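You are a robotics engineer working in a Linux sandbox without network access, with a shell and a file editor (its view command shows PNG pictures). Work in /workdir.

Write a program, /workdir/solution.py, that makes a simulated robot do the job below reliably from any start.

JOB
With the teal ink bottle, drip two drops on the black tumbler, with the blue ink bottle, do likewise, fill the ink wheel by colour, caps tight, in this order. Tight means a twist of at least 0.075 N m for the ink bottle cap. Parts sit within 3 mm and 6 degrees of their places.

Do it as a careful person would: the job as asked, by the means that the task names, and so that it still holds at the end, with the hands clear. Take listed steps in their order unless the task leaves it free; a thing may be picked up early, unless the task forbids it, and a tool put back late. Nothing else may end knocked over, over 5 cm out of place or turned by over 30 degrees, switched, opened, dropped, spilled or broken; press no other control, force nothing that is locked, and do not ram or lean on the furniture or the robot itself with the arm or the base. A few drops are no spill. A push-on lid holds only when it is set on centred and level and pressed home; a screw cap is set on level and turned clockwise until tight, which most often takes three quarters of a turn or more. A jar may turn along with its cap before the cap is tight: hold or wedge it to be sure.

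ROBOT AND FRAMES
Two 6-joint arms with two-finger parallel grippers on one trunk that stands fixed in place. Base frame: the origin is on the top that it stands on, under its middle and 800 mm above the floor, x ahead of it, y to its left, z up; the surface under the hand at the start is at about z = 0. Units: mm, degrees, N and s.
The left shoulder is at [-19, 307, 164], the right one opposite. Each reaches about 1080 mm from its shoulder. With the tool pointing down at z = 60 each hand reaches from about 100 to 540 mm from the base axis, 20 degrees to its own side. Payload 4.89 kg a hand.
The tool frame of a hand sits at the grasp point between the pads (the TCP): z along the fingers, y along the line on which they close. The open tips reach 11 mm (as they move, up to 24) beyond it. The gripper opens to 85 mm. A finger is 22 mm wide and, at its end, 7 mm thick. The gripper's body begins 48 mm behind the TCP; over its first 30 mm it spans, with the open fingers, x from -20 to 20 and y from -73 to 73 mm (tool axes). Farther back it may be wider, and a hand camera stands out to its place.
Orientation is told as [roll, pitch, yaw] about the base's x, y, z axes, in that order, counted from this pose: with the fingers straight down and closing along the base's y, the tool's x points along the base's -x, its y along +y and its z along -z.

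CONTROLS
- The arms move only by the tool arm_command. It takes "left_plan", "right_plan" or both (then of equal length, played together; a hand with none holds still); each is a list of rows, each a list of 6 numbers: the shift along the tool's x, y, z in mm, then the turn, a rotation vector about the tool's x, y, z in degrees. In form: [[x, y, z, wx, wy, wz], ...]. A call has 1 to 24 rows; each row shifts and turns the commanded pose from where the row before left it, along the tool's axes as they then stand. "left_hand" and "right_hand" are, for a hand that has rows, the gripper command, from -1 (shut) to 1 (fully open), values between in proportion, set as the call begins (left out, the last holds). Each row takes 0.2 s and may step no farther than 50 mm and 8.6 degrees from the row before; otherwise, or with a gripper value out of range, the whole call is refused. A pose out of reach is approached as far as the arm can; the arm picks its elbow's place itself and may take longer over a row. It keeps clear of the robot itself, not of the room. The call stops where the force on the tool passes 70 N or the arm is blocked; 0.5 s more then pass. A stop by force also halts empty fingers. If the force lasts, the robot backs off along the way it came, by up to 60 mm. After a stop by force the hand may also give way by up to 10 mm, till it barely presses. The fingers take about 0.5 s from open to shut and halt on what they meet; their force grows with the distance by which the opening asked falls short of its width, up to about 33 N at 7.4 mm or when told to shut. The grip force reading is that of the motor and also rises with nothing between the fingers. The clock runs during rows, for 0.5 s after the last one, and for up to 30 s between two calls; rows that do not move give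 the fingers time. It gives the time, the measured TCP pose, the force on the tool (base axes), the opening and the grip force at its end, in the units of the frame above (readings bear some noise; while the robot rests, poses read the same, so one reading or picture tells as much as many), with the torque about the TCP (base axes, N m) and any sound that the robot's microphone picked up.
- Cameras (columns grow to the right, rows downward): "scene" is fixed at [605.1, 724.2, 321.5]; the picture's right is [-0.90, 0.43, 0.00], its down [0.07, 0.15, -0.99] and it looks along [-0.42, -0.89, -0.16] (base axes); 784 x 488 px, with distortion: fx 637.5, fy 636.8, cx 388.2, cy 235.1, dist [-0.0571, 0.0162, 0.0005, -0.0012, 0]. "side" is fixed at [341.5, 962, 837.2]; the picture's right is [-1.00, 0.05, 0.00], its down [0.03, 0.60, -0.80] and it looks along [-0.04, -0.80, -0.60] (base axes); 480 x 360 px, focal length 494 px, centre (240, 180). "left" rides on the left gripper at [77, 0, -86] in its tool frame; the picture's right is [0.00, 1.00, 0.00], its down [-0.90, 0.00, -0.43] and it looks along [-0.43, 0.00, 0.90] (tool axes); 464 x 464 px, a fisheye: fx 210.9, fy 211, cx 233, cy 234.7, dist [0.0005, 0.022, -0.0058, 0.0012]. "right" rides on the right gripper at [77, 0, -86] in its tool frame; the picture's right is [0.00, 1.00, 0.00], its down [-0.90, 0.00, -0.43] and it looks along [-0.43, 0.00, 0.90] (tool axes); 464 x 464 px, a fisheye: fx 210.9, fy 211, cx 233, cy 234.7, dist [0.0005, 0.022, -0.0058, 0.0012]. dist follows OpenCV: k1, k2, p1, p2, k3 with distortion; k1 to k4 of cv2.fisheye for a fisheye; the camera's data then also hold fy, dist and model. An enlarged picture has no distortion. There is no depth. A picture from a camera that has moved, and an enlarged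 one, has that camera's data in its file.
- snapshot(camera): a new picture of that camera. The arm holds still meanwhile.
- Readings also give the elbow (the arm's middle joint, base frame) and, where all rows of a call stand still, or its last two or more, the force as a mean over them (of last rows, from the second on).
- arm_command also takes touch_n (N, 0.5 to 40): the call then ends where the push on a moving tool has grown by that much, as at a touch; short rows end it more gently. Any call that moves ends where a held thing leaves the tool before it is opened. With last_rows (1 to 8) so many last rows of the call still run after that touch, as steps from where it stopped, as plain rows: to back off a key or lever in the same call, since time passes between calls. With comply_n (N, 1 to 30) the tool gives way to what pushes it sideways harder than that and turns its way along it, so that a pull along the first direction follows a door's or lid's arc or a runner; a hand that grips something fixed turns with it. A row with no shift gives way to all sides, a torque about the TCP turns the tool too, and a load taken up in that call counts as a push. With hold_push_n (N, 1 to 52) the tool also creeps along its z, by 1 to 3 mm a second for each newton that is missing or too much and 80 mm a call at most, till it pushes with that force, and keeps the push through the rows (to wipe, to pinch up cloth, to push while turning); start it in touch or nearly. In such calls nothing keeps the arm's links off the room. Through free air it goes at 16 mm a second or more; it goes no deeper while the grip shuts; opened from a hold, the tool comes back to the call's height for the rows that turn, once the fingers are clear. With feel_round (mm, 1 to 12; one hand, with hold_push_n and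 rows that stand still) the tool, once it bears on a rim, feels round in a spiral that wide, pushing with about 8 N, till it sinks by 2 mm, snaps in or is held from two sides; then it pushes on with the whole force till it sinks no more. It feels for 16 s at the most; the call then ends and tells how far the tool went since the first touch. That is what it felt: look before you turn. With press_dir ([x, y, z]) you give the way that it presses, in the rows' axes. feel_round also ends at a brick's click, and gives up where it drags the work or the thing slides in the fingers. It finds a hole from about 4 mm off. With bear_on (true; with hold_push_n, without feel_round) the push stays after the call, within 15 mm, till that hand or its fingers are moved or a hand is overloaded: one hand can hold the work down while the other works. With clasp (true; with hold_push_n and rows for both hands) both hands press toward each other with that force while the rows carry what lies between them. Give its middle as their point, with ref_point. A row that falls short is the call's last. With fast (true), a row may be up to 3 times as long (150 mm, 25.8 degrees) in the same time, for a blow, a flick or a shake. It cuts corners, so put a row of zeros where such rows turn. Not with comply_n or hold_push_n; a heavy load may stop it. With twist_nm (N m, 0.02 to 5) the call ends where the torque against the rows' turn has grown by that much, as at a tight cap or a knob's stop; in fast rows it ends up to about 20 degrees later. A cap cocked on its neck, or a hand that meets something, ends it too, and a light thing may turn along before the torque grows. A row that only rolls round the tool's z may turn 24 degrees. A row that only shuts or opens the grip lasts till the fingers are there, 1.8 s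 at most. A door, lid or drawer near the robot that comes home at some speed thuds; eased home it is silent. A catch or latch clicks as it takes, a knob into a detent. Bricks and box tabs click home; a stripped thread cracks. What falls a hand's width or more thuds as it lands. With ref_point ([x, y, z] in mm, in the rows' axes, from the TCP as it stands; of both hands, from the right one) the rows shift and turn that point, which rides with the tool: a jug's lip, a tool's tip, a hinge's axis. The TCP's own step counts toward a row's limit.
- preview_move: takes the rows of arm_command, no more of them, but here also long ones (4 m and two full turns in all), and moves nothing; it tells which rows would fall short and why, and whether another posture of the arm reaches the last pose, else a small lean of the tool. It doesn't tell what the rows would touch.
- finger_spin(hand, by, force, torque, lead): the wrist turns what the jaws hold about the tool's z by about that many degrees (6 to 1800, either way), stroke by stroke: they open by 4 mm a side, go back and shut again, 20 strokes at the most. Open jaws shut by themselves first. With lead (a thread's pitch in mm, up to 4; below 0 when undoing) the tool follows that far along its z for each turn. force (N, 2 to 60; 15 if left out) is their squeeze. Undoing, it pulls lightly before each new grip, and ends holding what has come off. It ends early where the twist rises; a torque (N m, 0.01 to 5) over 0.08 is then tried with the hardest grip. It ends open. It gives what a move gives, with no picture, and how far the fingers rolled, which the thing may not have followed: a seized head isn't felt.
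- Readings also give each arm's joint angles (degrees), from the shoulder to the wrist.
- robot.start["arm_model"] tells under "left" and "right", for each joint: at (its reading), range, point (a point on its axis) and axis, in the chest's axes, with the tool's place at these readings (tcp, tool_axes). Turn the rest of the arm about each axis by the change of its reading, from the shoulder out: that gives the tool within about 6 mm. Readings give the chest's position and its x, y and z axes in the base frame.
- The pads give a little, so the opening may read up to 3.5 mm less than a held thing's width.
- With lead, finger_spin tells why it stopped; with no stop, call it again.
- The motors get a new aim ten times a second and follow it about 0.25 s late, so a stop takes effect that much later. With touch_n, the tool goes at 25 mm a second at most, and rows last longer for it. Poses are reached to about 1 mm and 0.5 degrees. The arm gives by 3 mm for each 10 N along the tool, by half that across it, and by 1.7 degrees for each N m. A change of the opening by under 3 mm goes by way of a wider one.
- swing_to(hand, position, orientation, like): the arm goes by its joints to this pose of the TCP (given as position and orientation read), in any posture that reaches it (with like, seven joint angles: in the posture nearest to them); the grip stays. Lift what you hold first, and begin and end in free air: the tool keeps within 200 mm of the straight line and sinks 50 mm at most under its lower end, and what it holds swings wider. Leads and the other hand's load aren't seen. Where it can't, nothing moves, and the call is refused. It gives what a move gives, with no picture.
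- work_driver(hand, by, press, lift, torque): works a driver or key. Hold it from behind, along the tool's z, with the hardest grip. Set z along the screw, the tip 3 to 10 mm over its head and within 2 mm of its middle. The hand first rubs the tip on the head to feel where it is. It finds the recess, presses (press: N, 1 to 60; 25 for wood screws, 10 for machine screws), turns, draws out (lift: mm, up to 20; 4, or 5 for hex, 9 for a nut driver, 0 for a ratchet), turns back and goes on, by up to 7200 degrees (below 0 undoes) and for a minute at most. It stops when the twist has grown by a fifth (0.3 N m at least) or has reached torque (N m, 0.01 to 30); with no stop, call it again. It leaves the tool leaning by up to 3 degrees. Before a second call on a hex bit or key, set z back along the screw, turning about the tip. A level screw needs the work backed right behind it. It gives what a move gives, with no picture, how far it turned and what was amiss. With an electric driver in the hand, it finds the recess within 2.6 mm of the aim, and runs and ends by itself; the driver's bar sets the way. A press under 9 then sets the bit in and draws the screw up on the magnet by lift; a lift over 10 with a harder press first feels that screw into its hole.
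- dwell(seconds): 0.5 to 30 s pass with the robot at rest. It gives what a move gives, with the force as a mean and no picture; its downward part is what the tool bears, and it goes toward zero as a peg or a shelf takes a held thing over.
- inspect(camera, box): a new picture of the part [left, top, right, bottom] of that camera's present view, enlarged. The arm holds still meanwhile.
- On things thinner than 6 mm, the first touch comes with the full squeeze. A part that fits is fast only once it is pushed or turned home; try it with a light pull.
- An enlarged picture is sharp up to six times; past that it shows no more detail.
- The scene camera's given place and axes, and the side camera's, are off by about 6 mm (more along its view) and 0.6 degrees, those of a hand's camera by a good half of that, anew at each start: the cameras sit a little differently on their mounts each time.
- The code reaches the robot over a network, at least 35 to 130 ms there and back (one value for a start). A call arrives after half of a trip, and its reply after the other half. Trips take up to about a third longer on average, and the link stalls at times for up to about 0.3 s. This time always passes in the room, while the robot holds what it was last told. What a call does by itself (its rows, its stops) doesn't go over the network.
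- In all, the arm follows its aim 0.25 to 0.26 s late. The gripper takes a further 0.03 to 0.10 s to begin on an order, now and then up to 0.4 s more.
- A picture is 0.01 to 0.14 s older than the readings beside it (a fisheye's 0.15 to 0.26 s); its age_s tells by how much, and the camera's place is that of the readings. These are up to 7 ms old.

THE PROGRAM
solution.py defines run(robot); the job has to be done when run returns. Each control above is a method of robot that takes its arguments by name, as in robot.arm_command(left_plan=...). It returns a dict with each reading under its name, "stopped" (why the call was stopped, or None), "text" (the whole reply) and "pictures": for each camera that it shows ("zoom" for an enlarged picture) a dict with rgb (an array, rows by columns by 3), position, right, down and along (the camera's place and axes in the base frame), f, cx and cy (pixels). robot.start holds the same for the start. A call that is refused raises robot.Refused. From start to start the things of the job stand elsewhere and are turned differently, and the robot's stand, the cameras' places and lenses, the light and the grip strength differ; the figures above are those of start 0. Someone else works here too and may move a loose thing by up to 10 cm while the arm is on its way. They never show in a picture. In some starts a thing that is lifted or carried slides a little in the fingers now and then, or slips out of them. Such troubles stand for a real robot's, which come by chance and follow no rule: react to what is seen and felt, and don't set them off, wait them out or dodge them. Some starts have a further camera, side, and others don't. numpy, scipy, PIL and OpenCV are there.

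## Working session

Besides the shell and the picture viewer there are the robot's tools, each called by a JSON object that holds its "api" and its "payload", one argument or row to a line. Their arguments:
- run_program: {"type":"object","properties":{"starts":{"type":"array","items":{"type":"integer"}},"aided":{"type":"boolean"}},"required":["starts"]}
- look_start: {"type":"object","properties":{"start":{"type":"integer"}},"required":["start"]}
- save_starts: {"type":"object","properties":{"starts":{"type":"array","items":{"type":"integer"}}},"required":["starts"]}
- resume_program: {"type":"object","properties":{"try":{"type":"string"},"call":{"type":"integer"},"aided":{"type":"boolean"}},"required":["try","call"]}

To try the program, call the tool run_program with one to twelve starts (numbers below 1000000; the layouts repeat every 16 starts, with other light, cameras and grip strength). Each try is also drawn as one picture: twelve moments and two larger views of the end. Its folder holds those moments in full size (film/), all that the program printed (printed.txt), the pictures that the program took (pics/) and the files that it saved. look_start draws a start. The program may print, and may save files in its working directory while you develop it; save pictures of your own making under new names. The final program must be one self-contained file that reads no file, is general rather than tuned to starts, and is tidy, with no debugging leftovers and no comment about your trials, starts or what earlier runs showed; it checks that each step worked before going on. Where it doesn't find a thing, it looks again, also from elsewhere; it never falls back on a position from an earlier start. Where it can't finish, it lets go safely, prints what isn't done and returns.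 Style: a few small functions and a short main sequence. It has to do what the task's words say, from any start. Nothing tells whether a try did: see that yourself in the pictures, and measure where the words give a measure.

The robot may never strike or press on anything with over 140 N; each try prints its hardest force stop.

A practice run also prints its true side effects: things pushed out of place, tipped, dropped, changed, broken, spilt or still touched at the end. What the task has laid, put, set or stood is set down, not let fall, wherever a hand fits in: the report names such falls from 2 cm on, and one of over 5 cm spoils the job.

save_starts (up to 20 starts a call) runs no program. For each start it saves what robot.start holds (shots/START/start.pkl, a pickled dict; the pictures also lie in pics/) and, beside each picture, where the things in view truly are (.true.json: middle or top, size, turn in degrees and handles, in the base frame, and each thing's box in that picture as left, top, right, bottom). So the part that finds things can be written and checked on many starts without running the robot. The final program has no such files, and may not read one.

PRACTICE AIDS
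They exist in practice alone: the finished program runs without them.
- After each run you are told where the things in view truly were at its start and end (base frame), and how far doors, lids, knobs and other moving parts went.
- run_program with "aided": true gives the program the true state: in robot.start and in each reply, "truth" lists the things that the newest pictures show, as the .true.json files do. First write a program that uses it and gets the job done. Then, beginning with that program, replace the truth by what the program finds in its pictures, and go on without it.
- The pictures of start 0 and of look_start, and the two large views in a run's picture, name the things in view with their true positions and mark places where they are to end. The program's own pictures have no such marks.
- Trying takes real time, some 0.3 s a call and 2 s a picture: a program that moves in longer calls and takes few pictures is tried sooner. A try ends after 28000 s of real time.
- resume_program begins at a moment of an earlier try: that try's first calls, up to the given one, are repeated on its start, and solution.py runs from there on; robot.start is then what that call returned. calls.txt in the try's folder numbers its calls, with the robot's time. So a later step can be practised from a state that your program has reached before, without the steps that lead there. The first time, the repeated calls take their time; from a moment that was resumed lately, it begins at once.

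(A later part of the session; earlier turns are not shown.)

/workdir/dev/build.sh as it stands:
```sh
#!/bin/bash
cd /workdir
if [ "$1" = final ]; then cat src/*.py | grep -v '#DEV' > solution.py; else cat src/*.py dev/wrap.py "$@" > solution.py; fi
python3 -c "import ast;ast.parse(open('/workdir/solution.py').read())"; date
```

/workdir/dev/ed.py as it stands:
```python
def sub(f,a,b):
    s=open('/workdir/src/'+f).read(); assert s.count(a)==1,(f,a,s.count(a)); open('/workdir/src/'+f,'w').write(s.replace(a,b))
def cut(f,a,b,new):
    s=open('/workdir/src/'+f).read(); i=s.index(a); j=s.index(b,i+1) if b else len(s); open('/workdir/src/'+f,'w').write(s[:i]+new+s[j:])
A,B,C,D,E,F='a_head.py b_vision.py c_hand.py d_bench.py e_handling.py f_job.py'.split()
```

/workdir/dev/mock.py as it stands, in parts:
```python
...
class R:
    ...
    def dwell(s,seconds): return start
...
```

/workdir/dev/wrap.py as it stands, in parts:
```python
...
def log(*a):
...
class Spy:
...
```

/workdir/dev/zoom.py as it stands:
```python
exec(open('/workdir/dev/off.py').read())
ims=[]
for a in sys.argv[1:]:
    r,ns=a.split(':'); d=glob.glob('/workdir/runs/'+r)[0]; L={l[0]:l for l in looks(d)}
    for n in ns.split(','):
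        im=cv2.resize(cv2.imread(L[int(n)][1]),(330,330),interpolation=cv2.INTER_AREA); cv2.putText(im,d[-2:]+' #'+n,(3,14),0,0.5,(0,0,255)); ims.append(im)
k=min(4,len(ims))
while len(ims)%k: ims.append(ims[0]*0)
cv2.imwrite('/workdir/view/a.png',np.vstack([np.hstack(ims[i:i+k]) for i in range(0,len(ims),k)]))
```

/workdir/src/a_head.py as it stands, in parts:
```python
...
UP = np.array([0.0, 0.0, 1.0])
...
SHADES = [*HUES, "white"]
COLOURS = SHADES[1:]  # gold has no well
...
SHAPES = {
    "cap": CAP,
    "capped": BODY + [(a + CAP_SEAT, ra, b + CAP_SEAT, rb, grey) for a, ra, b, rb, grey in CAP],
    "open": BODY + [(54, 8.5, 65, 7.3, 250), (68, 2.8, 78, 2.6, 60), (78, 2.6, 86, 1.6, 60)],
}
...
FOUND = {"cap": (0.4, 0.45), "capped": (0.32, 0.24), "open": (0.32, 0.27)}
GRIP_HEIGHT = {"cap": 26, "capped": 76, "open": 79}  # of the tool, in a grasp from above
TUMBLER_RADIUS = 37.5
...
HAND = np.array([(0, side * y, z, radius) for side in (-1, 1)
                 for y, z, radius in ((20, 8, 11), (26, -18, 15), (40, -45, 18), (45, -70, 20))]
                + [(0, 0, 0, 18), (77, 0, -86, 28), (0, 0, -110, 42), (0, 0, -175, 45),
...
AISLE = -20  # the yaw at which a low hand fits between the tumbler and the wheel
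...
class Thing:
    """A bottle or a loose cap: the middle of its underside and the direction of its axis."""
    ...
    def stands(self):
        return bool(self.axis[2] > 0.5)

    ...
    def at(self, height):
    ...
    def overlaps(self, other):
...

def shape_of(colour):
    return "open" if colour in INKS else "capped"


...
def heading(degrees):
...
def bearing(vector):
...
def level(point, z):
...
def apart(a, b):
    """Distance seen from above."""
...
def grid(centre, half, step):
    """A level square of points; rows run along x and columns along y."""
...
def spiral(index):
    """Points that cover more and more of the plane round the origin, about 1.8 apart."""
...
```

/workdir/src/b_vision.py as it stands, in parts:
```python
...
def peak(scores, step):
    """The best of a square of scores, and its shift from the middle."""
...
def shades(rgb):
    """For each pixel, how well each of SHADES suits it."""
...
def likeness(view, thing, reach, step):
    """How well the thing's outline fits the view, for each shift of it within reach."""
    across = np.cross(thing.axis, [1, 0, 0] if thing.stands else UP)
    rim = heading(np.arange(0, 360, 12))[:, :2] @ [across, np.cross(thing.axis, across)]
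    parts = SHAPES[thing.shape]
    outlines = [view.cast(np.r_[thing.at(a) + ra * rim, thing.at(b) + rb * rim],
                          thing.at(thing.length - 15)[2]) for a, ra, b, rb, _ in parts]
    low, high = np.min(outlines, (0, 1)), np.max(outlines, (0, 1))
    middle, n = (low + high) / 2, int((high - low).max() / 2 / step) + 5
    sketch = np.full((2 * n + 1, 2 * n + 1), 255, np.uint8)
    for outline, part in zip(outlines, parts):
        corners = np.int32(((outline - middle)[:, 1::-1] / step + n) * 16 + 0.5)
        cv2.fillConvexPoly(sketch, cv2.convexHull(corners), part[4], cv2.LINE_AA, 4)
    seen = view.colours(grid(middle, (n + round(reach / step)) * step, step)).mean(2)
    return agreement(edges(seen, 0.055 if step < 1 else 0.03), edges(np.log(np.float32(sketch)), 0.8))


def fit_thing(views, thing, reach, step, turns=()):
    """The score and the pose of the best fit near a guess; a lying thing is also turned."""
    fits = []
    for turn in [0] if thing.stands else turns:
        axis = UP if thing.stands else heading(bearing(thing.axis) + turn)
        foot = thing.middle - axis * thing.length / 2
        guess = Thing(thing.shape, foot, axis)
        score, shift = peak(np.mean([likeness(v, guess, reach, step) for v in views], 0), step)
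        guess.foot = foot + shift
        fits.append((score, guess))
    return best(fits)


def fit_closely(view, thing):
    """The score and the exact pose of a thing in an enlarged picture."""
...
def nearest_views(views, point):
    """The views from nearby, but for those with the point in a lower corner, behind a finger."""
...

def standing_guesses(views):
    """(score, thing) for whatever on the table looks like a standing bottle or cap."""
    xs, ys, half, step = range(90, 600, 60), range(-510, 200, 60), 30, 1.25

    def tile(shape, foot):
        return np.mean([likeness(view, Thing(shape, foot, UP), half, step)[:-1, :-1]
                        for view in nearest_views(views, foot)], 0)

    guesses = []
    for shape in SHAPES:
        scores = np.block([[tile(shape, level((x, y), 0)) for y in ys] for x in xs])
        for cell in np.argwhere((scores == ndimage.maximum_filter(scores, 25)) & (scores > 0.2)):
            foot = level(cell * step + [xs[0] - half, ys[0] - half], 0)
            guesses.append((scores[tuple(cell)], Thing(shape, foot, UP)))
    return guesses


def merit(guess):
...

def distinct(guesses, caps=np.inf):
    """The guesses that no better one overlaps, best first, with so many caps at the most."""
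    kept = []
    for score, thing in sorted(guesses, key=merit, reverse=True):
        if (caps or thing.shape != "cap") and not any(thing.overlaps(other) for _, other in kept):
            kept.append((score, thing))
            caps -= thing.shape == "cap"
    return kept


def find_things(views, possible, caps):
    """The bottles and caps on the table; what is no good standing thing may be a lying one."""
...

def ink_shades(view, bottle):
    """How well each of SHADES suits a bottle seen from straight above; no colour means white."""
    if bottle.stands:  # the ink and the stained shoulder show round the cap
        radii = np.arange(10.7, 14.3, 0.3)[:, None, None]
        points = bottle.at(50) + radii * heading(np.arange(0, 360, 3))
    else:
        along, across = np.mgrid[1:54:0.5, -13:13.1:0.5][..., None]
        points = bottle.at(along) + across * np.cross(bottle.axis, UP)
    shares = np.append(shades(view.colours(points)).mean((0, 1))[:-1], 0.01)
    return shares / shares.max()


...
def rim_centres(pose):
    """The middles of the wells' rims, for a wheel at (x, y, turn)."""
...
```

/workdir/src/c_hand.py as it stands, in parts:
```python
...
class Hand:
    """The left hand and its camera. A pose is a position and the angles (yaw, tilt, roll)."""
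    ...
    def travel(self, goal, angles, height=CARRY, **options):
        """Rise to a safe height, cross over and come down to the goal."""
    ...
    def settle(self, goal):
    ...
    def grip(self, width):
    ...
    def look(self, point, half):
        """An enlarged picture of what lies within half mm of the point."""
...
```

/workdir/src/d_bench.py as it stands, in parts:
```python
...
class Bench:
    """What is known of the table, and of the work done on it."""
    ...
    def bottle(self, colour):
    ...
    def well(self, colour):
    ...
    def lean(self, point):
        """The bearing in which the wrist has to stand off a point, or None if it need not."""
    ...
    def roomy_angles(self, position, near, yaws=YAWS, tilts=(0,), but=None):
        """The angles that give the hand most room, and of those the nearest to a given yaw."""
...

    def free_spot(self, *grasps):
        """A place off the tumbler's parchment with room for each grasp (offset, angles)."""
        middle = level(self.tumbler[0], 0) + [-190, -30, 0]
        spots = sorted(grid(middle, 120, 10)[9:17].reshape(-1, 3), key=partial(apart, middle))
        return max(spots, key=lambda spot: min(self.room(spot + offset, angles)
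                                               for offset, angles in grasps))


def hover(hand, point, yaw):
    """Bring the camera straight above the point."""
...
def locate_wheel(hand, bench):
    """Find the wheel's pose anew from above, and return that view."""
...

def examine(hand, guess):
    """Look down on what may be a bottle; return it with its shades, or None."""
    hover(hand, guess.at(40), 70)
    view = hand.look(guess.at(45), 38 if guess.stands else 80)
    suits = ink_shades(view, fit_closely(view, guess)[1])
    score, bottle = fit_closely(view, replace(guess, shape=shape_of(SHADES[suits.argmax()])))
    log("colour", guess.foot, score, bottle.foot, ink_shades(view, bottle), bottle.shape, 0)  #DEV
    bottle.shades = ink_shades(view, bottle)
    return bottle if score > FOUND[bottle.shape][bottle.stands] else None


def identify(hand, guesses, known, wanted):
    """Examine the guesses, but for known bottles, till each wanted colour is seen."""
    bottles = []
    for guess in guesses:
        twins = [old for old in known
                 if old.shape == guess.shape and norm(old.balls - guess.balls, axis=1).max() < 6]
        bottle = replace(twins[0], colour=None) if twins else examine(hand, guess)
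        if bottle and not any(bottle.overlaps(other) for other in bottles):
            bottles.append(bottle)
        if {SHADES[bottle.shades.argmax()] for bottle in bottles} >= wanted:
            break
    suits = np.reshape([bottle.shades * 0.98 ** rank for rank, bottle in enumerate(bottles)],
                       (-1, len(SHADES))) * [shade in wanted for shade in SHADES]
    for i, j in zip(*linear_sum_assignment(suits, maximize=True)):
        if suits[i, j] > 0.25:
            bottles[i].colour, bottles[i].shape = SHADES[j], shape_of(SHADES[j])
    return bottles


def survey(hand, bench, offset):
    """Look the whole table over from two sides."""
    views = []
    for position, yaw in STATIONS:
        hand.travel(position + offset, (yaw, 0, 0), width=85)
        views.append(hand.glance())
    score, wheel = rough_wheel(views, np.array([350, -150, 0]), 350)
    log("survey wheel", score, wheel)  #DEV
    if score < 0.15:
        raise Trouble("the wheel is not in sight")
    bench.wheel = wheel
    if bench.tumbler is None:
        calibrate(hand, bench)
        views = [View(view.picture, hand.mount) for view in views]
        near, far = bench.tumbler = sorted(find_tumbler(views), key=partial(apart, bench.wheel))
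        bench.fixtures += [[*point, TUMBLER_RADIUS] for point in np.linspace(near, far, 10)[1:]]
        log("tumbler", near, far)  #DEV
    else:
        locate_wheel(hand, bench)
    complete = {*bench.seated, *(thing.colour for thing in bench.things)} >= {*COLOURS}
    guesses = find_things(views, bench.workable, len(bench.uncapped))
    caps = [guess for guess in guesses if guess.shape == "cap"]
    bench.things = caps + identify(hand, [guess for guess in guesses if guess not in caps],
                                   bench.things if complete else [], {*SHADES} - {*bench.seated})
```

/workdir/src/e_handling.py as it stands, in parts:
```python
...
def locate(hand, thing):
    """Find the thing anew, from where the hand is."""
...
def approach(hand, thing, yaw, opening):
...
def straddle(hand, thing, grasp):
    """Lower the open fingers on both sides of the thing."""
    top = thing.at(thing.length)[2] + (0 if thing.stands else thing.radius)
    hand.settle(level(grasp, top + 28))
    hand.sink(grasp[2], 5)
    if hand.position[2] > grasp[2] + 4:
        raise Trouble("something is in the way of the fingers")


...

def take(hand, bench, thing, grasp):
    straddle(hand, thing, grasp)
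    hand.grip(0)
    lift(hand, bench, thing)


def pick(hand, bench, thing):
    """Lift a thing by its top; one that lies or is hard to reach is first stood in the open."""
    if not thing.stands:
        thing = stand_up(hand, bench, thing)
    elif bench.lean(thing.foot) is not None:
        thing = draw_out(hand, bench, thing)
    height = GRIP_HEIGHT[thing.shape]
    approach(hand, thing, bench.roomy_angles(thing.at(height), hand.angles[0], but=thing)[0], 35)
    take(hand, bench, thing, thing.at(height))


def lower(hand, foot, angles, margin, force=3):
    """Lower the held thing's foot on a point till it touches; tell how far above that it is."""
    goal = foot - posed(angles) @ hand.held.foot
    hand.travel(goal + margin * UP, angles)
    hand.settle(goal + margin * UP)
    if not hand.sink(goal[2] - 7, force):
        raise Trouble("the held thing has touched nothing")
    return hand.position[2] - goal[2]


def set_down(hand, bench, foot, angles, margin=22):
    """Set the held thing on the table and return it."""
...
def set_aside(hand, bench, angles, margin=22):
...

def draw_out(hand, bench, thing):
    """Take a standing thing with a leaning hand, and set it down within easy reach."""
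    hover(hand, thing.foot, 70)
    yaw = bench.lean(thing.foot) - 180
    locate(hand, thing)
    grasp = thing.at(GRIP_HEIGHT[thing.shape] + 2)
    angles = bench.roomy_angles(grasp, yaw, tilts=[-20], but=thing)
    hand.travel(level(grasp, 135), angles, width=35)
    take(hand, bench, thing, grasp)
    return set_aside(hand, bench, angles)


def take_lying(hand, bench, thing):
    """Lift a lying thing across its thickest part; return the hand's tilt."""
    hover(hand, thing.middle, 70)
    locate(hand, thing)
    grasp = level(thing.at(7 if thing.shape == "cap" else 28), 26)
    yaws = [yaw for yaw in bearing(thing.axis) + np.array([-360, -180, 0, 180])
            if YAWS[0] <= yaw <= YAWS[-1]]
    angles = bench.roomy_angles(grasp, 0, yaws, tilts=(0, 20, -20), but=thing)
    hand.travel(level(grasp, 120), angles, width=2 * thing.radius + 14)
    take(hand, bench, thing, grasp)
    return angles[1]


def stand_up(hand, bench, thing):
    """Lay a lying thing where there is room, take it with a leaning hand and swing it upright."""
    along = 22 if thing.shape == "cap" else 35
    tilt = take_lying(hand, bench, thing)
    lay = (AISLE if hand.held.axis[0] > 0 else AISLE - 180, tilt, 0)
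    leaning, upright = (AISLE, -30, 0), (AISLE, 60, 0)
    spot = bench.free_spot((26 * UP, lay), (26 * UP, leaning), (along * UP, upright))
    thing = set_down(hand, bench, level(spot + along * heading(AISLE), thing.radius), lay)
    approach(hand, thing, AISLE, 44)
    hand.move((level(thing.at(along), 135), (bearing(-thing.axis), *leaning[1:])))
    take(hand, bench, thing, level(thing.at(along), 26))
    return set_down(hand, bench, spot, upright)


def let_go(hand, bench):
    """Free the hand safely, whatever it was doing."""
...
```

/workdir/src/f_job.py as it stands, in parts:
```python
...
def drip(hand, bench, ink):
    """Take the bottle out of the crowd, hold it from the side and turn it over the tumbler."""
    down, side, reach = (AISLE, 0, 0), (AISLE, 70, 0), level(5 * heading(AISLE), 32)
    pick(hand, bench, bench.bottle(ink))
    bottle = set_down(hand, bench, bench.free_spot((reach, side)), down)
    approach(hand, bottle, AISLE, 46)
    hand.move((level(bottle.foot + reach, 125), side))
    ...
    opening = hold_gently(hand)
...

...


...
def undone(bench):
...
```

```bash
cd /workdir && cp -r src src_032 && python3 - <<'E'
exec(open('dev/ed.py').read())
sub(A,'''        return bool(self.axis[2] > 0.5)''','''        return bool(abs(self.axis[2]) > 0.5)''')
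sub(A,'''def shape_of(colour):''','''def resting(shape, point, axis=UP):
    """A thing on the table, with its middle above the point."""
    thing = Thing(shape, point, axis)
    height = thing.length / 2 if thing.stands else thing.radius
    return replace(thing, foot=level(point, height) - axis * thing.length / 2)


def shape_of(colour):''')
sub(A,'(26, -18, 15)','(30, -20, 16)')
sub(B,'''    parts = SHAPES[thing.shape]
''','''    parts = SHAPES[thing.shape][::-1 if thing.axis[2] < 0 else 1]
''')
sub(B,'''        axis = UP if thing.stands else heading(bearing(thing.axis) + turn)
        foot = thing.middle - axis * thing.length / 2
        guess = Thing(thing.shape, foot, axis)
        score, shift = peak(np.mean([likeness(v, guess, reach, step) for v in views], 0), step)
        guess.foot = foot + shift
        fits.append((score, guess))
''','''        axis = thing.axis if thing.stands else heading(bearing(thing.axis) + turn)
        guess = resting(thing.shape, thing.middle, axis)
        score, shift = peak(np.mean([likeness(v, guess, reach, step) for v in views], 0), step)
        fits.append((score, replace(guess, foot=guess.foot + shift)))
''')
cut(B,'def distinct(','def ink_shades(','''def guess_things(views, shapes, possible):
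    """What may be on the table, likeliest first; a doubtful standing thing may be a fallen one."""
    guesses = [guess for guess in standing_guesses(views, shapes) if possible(guess[1].foot)]
    distinct = []
    for guess in sorted(guesses, key=merit, reverse=True):
        if not any(guess[1].overlaps(other) for _, other in distinct):
            distinct.append(guess)
    for _, hint in [guess for guess in distinct if merit(guess) < 0.15][:14]:
        for shape, axis in [("cap", -UP)] + [(shape, heading(0)) for shape in shapes]:
            fallen = resting(shape, hint.foot, axis)
            guesses.append(fit_thing(nearest_views(views, hint.foot), fallen, fallen.length / 2,
                                     1.25, range(0, 360, 15)))
    for g in sorted(guesses, key=merit, reverse=True)[:45]: log("guess", merit(g), g[1].shape, g[1].foot, g[1].axis)  #DEV
    return [guess[1] for guess in sorted(guesses, key=merit, reverse=True) if merit(guess) > -0.1]


''')
sub(B,'def standing_guesses(views):','def standing_guesses(views, shapes):')
sub(B,'''    for shape in SHAPES:
        scores = np.block''','''    for shape in shapes:
        scores = np.block''')
cut(D,'def examine(','def survey(','''def examine(hand, guess):
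    """Look down on what may be a thing; return it, a bottle with its shades, or else None."""
    hover(hand, guess.middle, 70)
    view = hand.look(guess.middle, 38 if guess.stands else 80)
    score, thing = fit_closely(view, guess)
    if guess.shape != "cap":
        colour = SHADES[ink_shades(view, thing).argmax()]
        score, thing = fit_closely(view, replace(guess, shape=shape_of(colour)))
        thing.shades = ink_shades(view, thing)
    log("colour", guess.foot, score, thing.foot, thing.shades, thing.shape, thing.axis)  #DEV
    return thing if score > FOUND[thing.shape][thing.stands] else None


def identify(hand, guesses, known, colours, cap_count):
    """Examine the guesses, but for known bottles, till all these colours and caps are seen."""
    bottles, caps = [], []
    for guess in guesses:
        unseen = colours - {SHADES[bottle.shades.argmax()] for bottle in bottles}
        kind, lack = (caps, len(caps) < cap_count) if guess.shape == "cap" else (bottles, unseen)
        if lack and not any(map(guess.overlaps, caps + bottles)):
            twins = [old for old in known if old.shape == guess.shape
                     and norm(old.balls - guess.balls, axis=1).max() < 6]
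            thing = replace(twins[0], colour=None) if twins else examine(hand, guess)
            if thing and not any(map(thing.overlaps, caps + bottles)):
                kind.append(thing)
    suits = np.reshape([bottle.shades * 0.98 ** rank for rank, bottle in enumerate(bottles)],
                       (-1, len(SHADES))) * [shade in colours for shade in SHADES]
    for i, j in zip(*linear_sum_assignment(suits, maximize=True)):
        if suits[i, j] > 0.25:
            bottles[i].colour, bottles[i].shape = SHADES[j], shape_of(SHADES[j])
    return caps + bottles


''')
cut(D,'    guesses = find_things(',None,'''    colours = {*SHADES} - {*bench.seated}
    guesses = guess_things(views, {"cap", *map(shape_of, colours)}, bench.workable)
    bench.things = identify(hand, guesses, bench.things if complete else [], colours,
                            len(bench.uncapped))
''')
sub(D,'''    def free_spot(self, *grasps):
        """A place off the tumbler's parchment with room for each grasp (offset, angles)."""
        middle = level(self.tumbler[0], 0) + [-190, -30, 0]
        spots = sorted(grid(middle, 120, 10)[9:17].reshape(-1, 3), key=partial(apart, middle))
''','''    def free_spot(self, *grasps):
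        """A place off the tumbler's parchment with room for each grasp (offset, angles)."""
        first = level(self.tumbler[0], 0) + [-220, -10, 0]
        spots = sorted(grid(first, 140, 10)[14:22].reshape(-1, 3), key=partial(apart, first))
''')
sub(E,'''    top = thing.at(thing.length)[2] + (0 if thing.stands else thing.radius)
    hand.settle(level(grasp, top + 28))
''','''    hand.settle(level(grasp, 2 * thing.middle[2] + 28))
''')
cut(E,'def pick(','def lower(','''def take_leaning(hand, bench, thing, lean):
    """Lift a standing thing with a hand that leans toward a bearing, or as room allows."""
    hover(hand, thing.middle, 70)
    locate(hand, thing)
    grasp = level(thing.middle, GRIP_HEIGHT[thing.shape] + 2)
    angles = bench.roomy_angles(grasp, lean - 180, tilts=[-20], but=thing)
    grasp -= 8 * heading(angles[0])
    hand.travel(level(grasp, 135), angles, width=35)
    take(hand, bench, thing, grasp)


def pick(hand, bench, thing):
    """Lift a thing by its top; one that fell or is hard to reach is first stood in the open."""
    if thing.axis[2] < 0.5:
        thing = stand_up(hand, bench, thing)
    elif bench.lean(thing.foot) is not None:
        take_leaning(hand, bench, thing, bench.lean(thing.foot))
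        thing = set_aside(hand, bench, hand.angles)
    height = GRIP_HEIGHT[thing.shape]
    approach(hand, thing, bench.roomy_angles(thing.at(height), hand.angles[0], but=thing)[0], 35)
    take(hand, bench, thing, thing.at(height))


''')
cut(E,'def draw_out(','def take_lying(','')
sub(E,'''    """Lift a lying thing across its thickest part; return the hand's tilt."""''','''    """Lift a lying thing across its thickest part."""''')
sub(E,'''    take(hand, bench, thing, grasp)
    return angles[1]
''','''    take(hand, bench, thing, grasp)
''')
sub(E,'''    """Lay a lying thing where''','''    """Lay a fallen thing where''')
sub(E,'''    tilt = take_lying(hand, bench, thing)
    lay = (AISLE if hand.held.axis[0] > 0 else AISLE - 180, tilt, 0)
''','''    if thing.stands:  # on its head
        take_leaning(hand, bench, thing, bearing(thing.foot - bench.wheel) % 360)
        lay = (AISLE, 70, 0)
    else:
        take_lying(hand, bench, thing)
        lay = (AISLE if hand.held.axis[0] > 0 else AISLE - 180, hand.angles[1], 0)
''')
E
grep -E '^(mount|tumbler|wheel)' runs/032_start67/log.txt | sed -n '1,3p;$p'
cat > dev/x2.py <<'E'
def restore(robot, mount, wheel, uncapped, seated=COLOURS):
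    robot = Spy(robot)
    st = dict(robot.dwell(seconds=0.5)); st['pictures'] = robot.snapshot(camera='left')['pictures']
    st['arm_model'] = {'left': {'point': [[60, 420, 0]]}, 'right': {'point': [[60, -420, 0]]}}
    robot.start = st
    hand, bench = Hand(robot), Bench(st)
    hand.mount = np.array(mount); bench.wheel = np.array(wheel)
    near, far = bench.tumbler = [np.array([350., 20, 96]), np.array([350., 245, 96])]
    bench.fixtures += [[*point, TUMBLER_RADIUS] for point in np.linspace(near, far, 10)[1:]]
    bench.wells = np.arange(9)
    hand.grip(85)
    v = locate_wheel(hand, bench)
    bench.wells = np.array([apart(rim_centres(bench.wheel), np.array(w) + bench.wheel[:2] - [416, -200]).argmin() if 0 else norm(rim_centres(bench.wheel)[:, :2] - (np.array(w) + bench.wheel[:2] - [416, -200]), axis=1).argmin() for w in [(374,-165),(408,-145),(446,-152),(471,-182),(471,-221),(446,-251),(408,-257),(374,-238),(361,-201)]])
    bench.drops = ['teal'] * 2 + ['blue'] * 2; bench.uncapped = list(uncapped)
    bench.seated = {c: Thing('open' if c in uncapped else 'capped', bench.well(c), UP, c) for c in seated}
    return robot, hand, bench
def loop(robot, hand, bench, n=3, job=None):
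    for attempt in range(n):
        try:
            survey(hand, bench, 10 * spiral(attempt)); (job or work)(hand, bench); break
        except (Trouble, robot.Refused) as trouble:
            print("Trouble:", trouble); log("TROUBLE", trouble); let_go(hand, bench)
E
cat > dev/x3.py <<'E'
def run(robot):
    robot, hand, bench = restore(robot, MOUNT, [415., -198, 20], ['blue'])
    bench.tight = set(COLOURS) - {'blue'}
    loop(robot, hand, bench)
    print(undone(bench))
E
echo "MOUNT=[$(grep '^mount' runs/032_start67/log.txt | sed -E 's/mount \[ *//' | awk '{print $1","$2","$3","$4","$5","$6}')]" >> dev/x3.py; dev/build.sh dev/x2.py dev/x3.py
```

```text
mount [  -3.21    0.55   -1.05   -0.28   -0.36   -0.29  415.56 -198.92   20.15] 0.09 [8.3  8.81 8.82 8.25]
tumbler [345.38  20.28  96.  ] [346.85 258.47  96.  ]
wheel 0.69 [ 415.45 -199.19   20.17] [1.07 1.15 1.16 1.14 0.   1.15 1.05 1.05 1.09]
wheel 0.34 [ 415.34 -199.07   20.37] [0.42 0.54 0.47 0.48 0.   0.59 0.4  0.52 0.43]
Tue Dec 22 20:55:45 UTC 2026
```

{"api": "resume_program", "payload": {
  "try": "032_start67",
  "call": 312,
  "aided": true
}}

```text
start 67: the program ran to its end; ended at 667 s after 77 calls; force stops 0; side effects: none; picture: runs/034_start67/film.png
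truly, at the start (base frame, mm): teal ink bottle middle [211.0, -201.0, 43.0], turned -71.0 degrees; black tumbler middle [350.0, 135.0, 96.0], turned 0.0 degrees; blue ink bottle middle [229.0, -267.0, 43.0], turned 103.0 degrees; red ink bottle middle [285.0, -148.0, 43.0], turned -112.0 degrees; orange ink bottle middle [380.0, -323.0, 43.0], turned -82.0 degrees; yellow ink bottle middle [302.0, -270.0, 43.0], turned -87.0 degrees; green ink bottle middle [256.0, -326.0, 43.0], turned -86.0 degrees; purple ink bottle middle [201.0, -318.0, 43.0], turned -85.0 degrees; pink ink bottle middle [186.0, -387.0, 43.0], turned -52.0 degrees; white ink bottle middle [183.0, -105.0, 43.0], turned -110.0 degrees; ink bottle cap middle [162.0, -175.0, 17.0], turned -90.0 degrees; ink bottle cap middle [162.0, -243.0, 17.0], turned -93.0 degrees; ink bottle cap middle [201.0, -318.0, 73.0], turned -85.0 degrees; ink bottle cap middle [256.0, -326.0, 73.0], turned -86.0 degrees; ink bottle cap middle [186.0, -387.0, 73.0], turned -52.0 degrees; ink bottle cap middle [302.0, -270.0, 73.0], turned -87.0 degrees
truly, at the end (base frame, mm): teal ink bottle middle [471.0, -219.0, 55.0], turned -161.0 degrees; black tumbler middle [350.0, 134.0, 96.0], turned 0.0 degrees; blue ink bottle middle [446.0, -250.0, 55.0], turned 125.0 degrees; red ink bottle middle [373.0, -163.0, 55.0], turned -82.0 degrees; orange ink bottle middle [406.0, -143.0, 55.0], turned -112.0 degrees; yellow ink bottle middle [444.0, -150.0, 55.0], turned -87.0 degrees; green ink bottle middle [470.0, -180.0, 55.0], turned -157.0 degrees; purple ink bottle middle [407.0, -256.0, 55.0], turned -125.0 degrees; pink ink bottle middle [373.0, -236.0, 55.0], turned 56.0 degrees; white ink bottle middle [360.0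, -199.0, 55.0], turned -110.0 degrees; ink bottle cap middle [471.0, -219.0, 86.0], turned -65.0 degrees; ink bottle cap middle [446.0, -250.0, 85.0], turned -23.0 degrees; ink bottle cap middle [407.0, -256.0, 85.0], turned -125.0 degrees; ink bottle cap middle [470.0, -180.0, 85.0], turned -157.0 degrees; ink bottle cap middle [373.0, -236.0, 85.0], turned 56.0 degrees; lid middle [535.0, -255.0, 83.0], turned -92.0 degrees
truly, parts that move: drive socket turns from 0 (shut) to 360 (open) degrees: 566.5 at the start, 566.5 to 7974.7 on the way, 7974.7 at the end
[]
```

```bash
cd /workdir && grep '^guess' runs/034_start67/log.txt | head -12; python3 dev/show.py 034_start67 19 66 'cap' | cut -c1-150 | grep -v inspect | sed -E 's/ F \[[^]]*\] M [-0-9.]+//'; python3 dev/zoom.py 034_start67:$(grep inspect runs/034_start67/log.txt | tr -d '#' | awk '{print $1}' | sed -n '3,10p' | paste -sd,)
```

```text
guess 0.24 capped [ 300.   -396.25    0.  ] [0. 0. 1.]
guess 0.07 cap [ 330.67 -223.98   34.  ] [-0. -0. -1.]
guess -0.0 cap [ 347.5  -446.25    0.  ] [0. 0. 1.]
guess -0.03 capped [ 312.35 -501.32   14.2 ] [0.5  0.87 0.  ]
guess -0.04 capped [ 402.91 -383.98   14.2 ] [-0.71 -0.71  0.  ]
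guess -0.04 capped [ 476.25 -402.5     0.  ] [0. 0. 1.]
guess -0.04 capped [ 402.63 -384.09   14.2 ] [-0.71 -0.71  0.  ]
guess -0.04 capped [ 517.5  -228.75    0.  ] [0. 0. 1.]
guess -0.04 cap [ 350.36 -444.88   34.  ] [-0. -0. -1.]
guess -0.05 capped [ 316.01 -495.08   14.2 ] [0.5  0.87 0.  ]
guess -0.06 cap [ 481.1  -420.44   34.  ] [-0. -0. -1.]
guess -0.06 cap [ 330.   -221.25    0.  ] [0. 0. 1.]
#19 plan=9 t 543.4 [335.2 -200.4 198.] [-0.2 0. 179.7] w 85.0 g 0.0 
wheel 0.32 [415.82 -199. 300.42] [0.43 0.5 0.47 0.46 0. 0.6 0.4 0.49 0.39] 
#21 plan=24 t 557.7 [330.5 -287.7 200.7] [0.3 -0.1 -3.7] w 85.0 g 0.1 
#22 plan=11 t 560.5 [327.7 -324.3 202.2] [0. -0.2 70.] w 85.0 g 0.1 
colour [300. -396.25 0.] 0.43 [298.63 -396.62 0.] [1. 0. 0.07 0.69 0. 0. 0. 0. 0. 0.05] capped [0. 0. 1.] 
#24 plan=5 t 562.4 [357. -150.8 197.8] [-0.2 0.2 70.] w 85.0 g 0.1 
colour [330.67 -223.98 34.] 0.58 [331.34 -222.35 34.] None cap [-0. -0. -1.] 
#26 plan=2 t 563.7 [357.4 -150.4 200.3] [0. -0.3 69.9] w 85.0 g 0.0 
locate cap None 0.56 [331.34 -222.35 34.] [331.13 -222.45 34.] [-0. -0. -1.] 
#28 plan=14 hand=35.0 t 567.5 [324. -225.5 136.4] [0. -19.7 20.1] w 34.6 g 0.0 [(332,-224,17,-22,180)]
#29 plan=4 t 568.8 [324. -225.4 62.1] [0. -19.7 20.1] w 34.6 g 0.0 [(332,-224,17,-22,180)]
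#30 plan=8 touch_n=5 t 571.0 [324.1 -224.6 28.1] [0. -19.7 20.1] w 34.6 g 0.0 [(332,-224,17,-22,180)]
#31 plan=1 hand=0.0 t 571.9 [324.1 -224.6 28.1] [0. -19.7 20.1] w 21.4 g 22.4 [(331,-222,17,-21,180)]
#32 plan=8 t 574.1 [323.8 -225.2 191.1] [0. -19.7 20.1] w 20.7 g 21.6 [(331,-223,181,-18,178)]
#33 plan=24 t 579.8 [215.5 16.1 38.3] [0.4 70. -19.6] w 20.7 g 21.8 [(206,19,31,-108,92)]
#34 plan=2 t 580.8 [215.6 13.5 40.] [0.4 70. -19.6] w 20.7 g 22.3 [(206,17,32,-108,92)]
#35 plan=2 t 581.7 [214.6 14.6 40.] [0.4 70. -19.6] w 20.7 g 21.7 [(205,18,32,-108,92)]
#36 plan=7 touch_n=3 t 583.4 [215.4 14. 21.6] [0.3 69.8 -19.7] w 20.7 g 21.8 STOP r 6  force on the t [(206,17,14,-107,92)]
#37 plan=1 hand=36.7 t 584.3 [215.2 14.1 21.7] [0.4 70. -19.6] w 37.0 g 0.2 
#38 plan=6 t 586.1 [214.7 14.4 133.7] [0.4 70. -19.6] w 37.0 g 0.0 
#39 plan=17 hand=44.0 t 590.0 [205.3 18.1 136.9] [-0.3 0.1 -20.] w 43.5 g 0.2 [(205,21,9,-96,105)]
locate cap None 0.65 [220.67 12.48 10.6] [219.55 17.46 10.6] [-0.96 0.28 0.] 
#41 plan=6 t 592.3 [198.1 23.7 134.4] [0.4 -30.1 -16.2] w 43.5 g 0.0 [(205,21,9,-96,105)]
#42 plan=5 t 593.9 [198.2 23.4 48.3] [0.4 -30.1 -16.2] w 43.5 g 0.0 [(205,21,9,-96,105)]
#43 plan=6 touch_n=5 t 595.6 [198.2 22.5 26.4] [0.4 -30.1 -16.2] w 43.5 g 0.2 [(205,21,9,-96,105)]
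#44 plan=1 hand=0.0 t 597.1 [198.2 22.5 26.5] [0.4 -30.1 -16.2] w 22.1 g 21.7 [(205,21,9,-97,105)]
#45 plan=8 t 599.2 [197.6 23.8 188.9] [0.3 -30.3 -16.2] w 22.1 g 21.5 [(205,22,172,-97,105)]
#46 plan=19 t 603.6 [215.5 13.9 44.4] [-0.4 60. -20.2] w 22.1 g 22.2 
#47 plan=2 t 604.5 [214.6 14.3 44.6] [-0.4 60. -20.1] w 22.1 g 21.4 
#48 plan=7 touch_n=3 t 606.2 [214.8 14.3 25.9] [-0.4 60. -20.2] w 22.1 g 21.8 STOP r 6  force on the t 
#49 plan=1 hand=38.1 t 607.5 [214.9 15.3 26.] [-0.4 60. -20.2] w 37.9 g 0.1 [(203,19,17,-144,0)]
#50 plan=6 t 609.3 [214.5 14. 135.2] [-0.4 60. -20.2] w 37.9 g 0.1 
#51 plan=16 hand=35.0 t 613.1 [199.8 20.8 134.3] [0.1 -0.1 -19.9] w 35.3 g 0.1 [(203,19,17,-144,0)]
locate cap None 0.68 [200. 20. 0.] [202.32 20.19 0.] [0. 0. 1.] 
#53 plan=4 t 614.8 [202.5 20.2 62.4] [0.1 -0.1 -19.9] w 35.3 g 0.0 [(203,19,17,-144,0)]
#54 plan=9 touch_n=5 t 617.2 [203. 20. 26.4] [0.1 -0.1 -19.9] w 35.3 g 0.0 [(203,19,17,-144,0)]
#55 plan=1 hand=0.0 t 618.1 [203. 20. 26.3] [0.1 -0.1 -20.4] w 22.1 g 21.9 [(203,20,17,-143,0)]
#56 plan=8 t 620.3 [201.5 20.4 190.2] [0.1 -0.1 -20.4] w 22.1 g 21.8 [(202,20,181,-143,0)]
#57 plan=10 t 622.8 [491.5 -224.5 199.2] [-0.1 0. -19.9] w 22.1 g 21.8 [(492,-225,190,-143,1)]
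wheel 0.34 [415.76 -199.3 300.37] [0.41 0.53 0.52 0.51 0. 0.6 0.46 0.42 0.36] 
#59 plan=19 t 627.8 [443.6 -248.7 135.3] [0.1 -0.1 89.9] w 21.6 g 22.2 [(444,-249,126,-24,0)]
#60 plan=2 t 628.8 [444.8 -247.5 134.] [0.1 -0.1 89.9] w 21.6 g 21.2 [(445,-247,125,-24,0)]
#61 plan=11 touch_n=3 t 631.0 [445. -247.2 104.2] [0.1 -0.1 89.9] w 21.6 g 21.6 STOP r 8  force on the t [(445,-247,96,-24,0)
cap blue 9.9 
#62 plan=2 hold_push_n=8 feel_round=3.5 t 636.1 [446.5 -249.4 96.2] [0.3 -0.5 89.9] w 21.2 g 21.4 STOP r 2 (left hand): it s
#63 plan=24 hold_push_n=10 t 641.4 [446.2 -249.3 94.3] [-0.2 0.1 -140.1] w 21.2 g 22.0 [(446,-249,86,110,0)]
#64 plan=1 hand=28.2 t 642.8 [446.1 -249.1 94.4] [-0.2 0.1 -140.1] w 28.2 g 0.1 [(446,-249,86,110,0)]
#65 plan=7 t 644.7 [355.8 -248. 195.6] [-0.2 0.2 -140.1] w 28.2 g 0.1 
wheel 0.33 [415.52 -199.23 300.41] [0.43 0.51 0.44 0.47 0. 0.55 0.33 0.36 0.36] 
```

View /workdir/view/a.png

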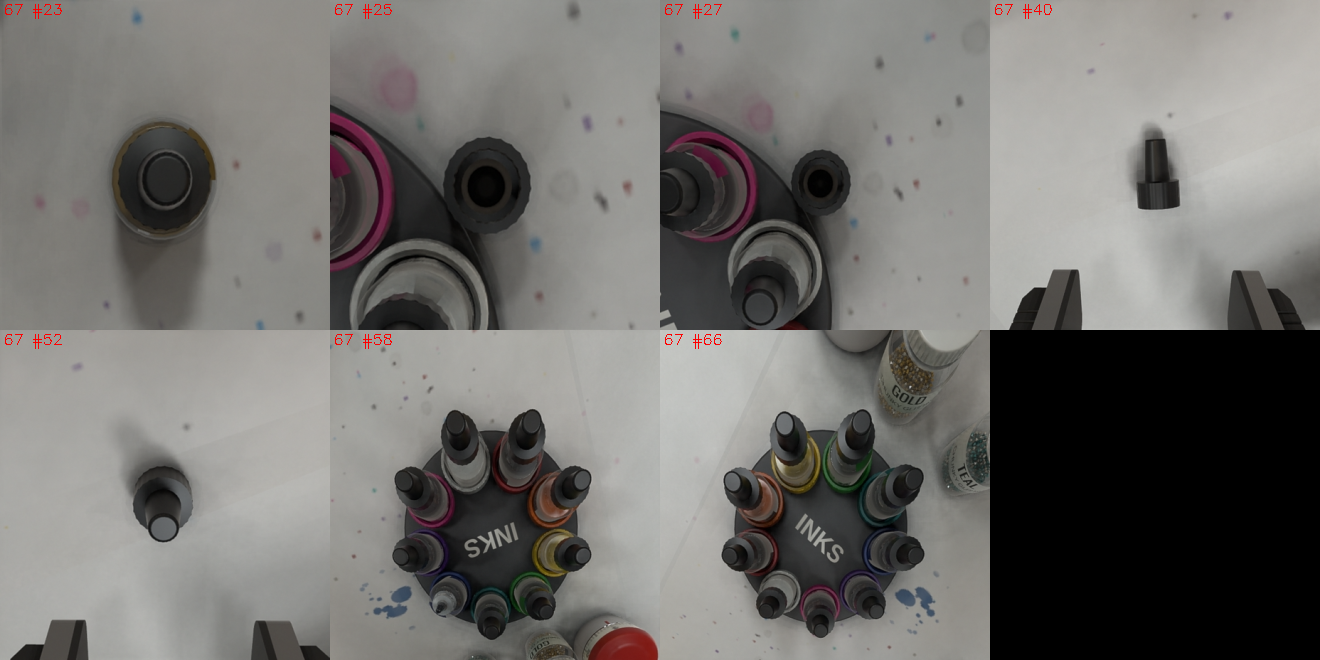

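```bash
cd /workdir && python3 - <<'E'
exec(open('dev/ed.py').read())
sub(D,'[-220, -10, 0]','[-210, -15, 0]')
sub(D,'[14:22]','[14:21]')
sub(F,'''    bottle = set_down(hand, bench, bench.free_spot((reach, side)), down)
''','''    spot = bench.free_spot((GRIP_HEIGHT["open"] * UP, down), (reach, side))
    bottle = set_down(hand, bench, spot, down)
''')
E
python3 dev/mock.py | head -6; dev/build.sh
```

```text
Done.
587.3999999999995 286
Trouble: force
Trouble: force
Trouble: force
Done.
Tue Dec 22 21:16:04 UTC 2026
```

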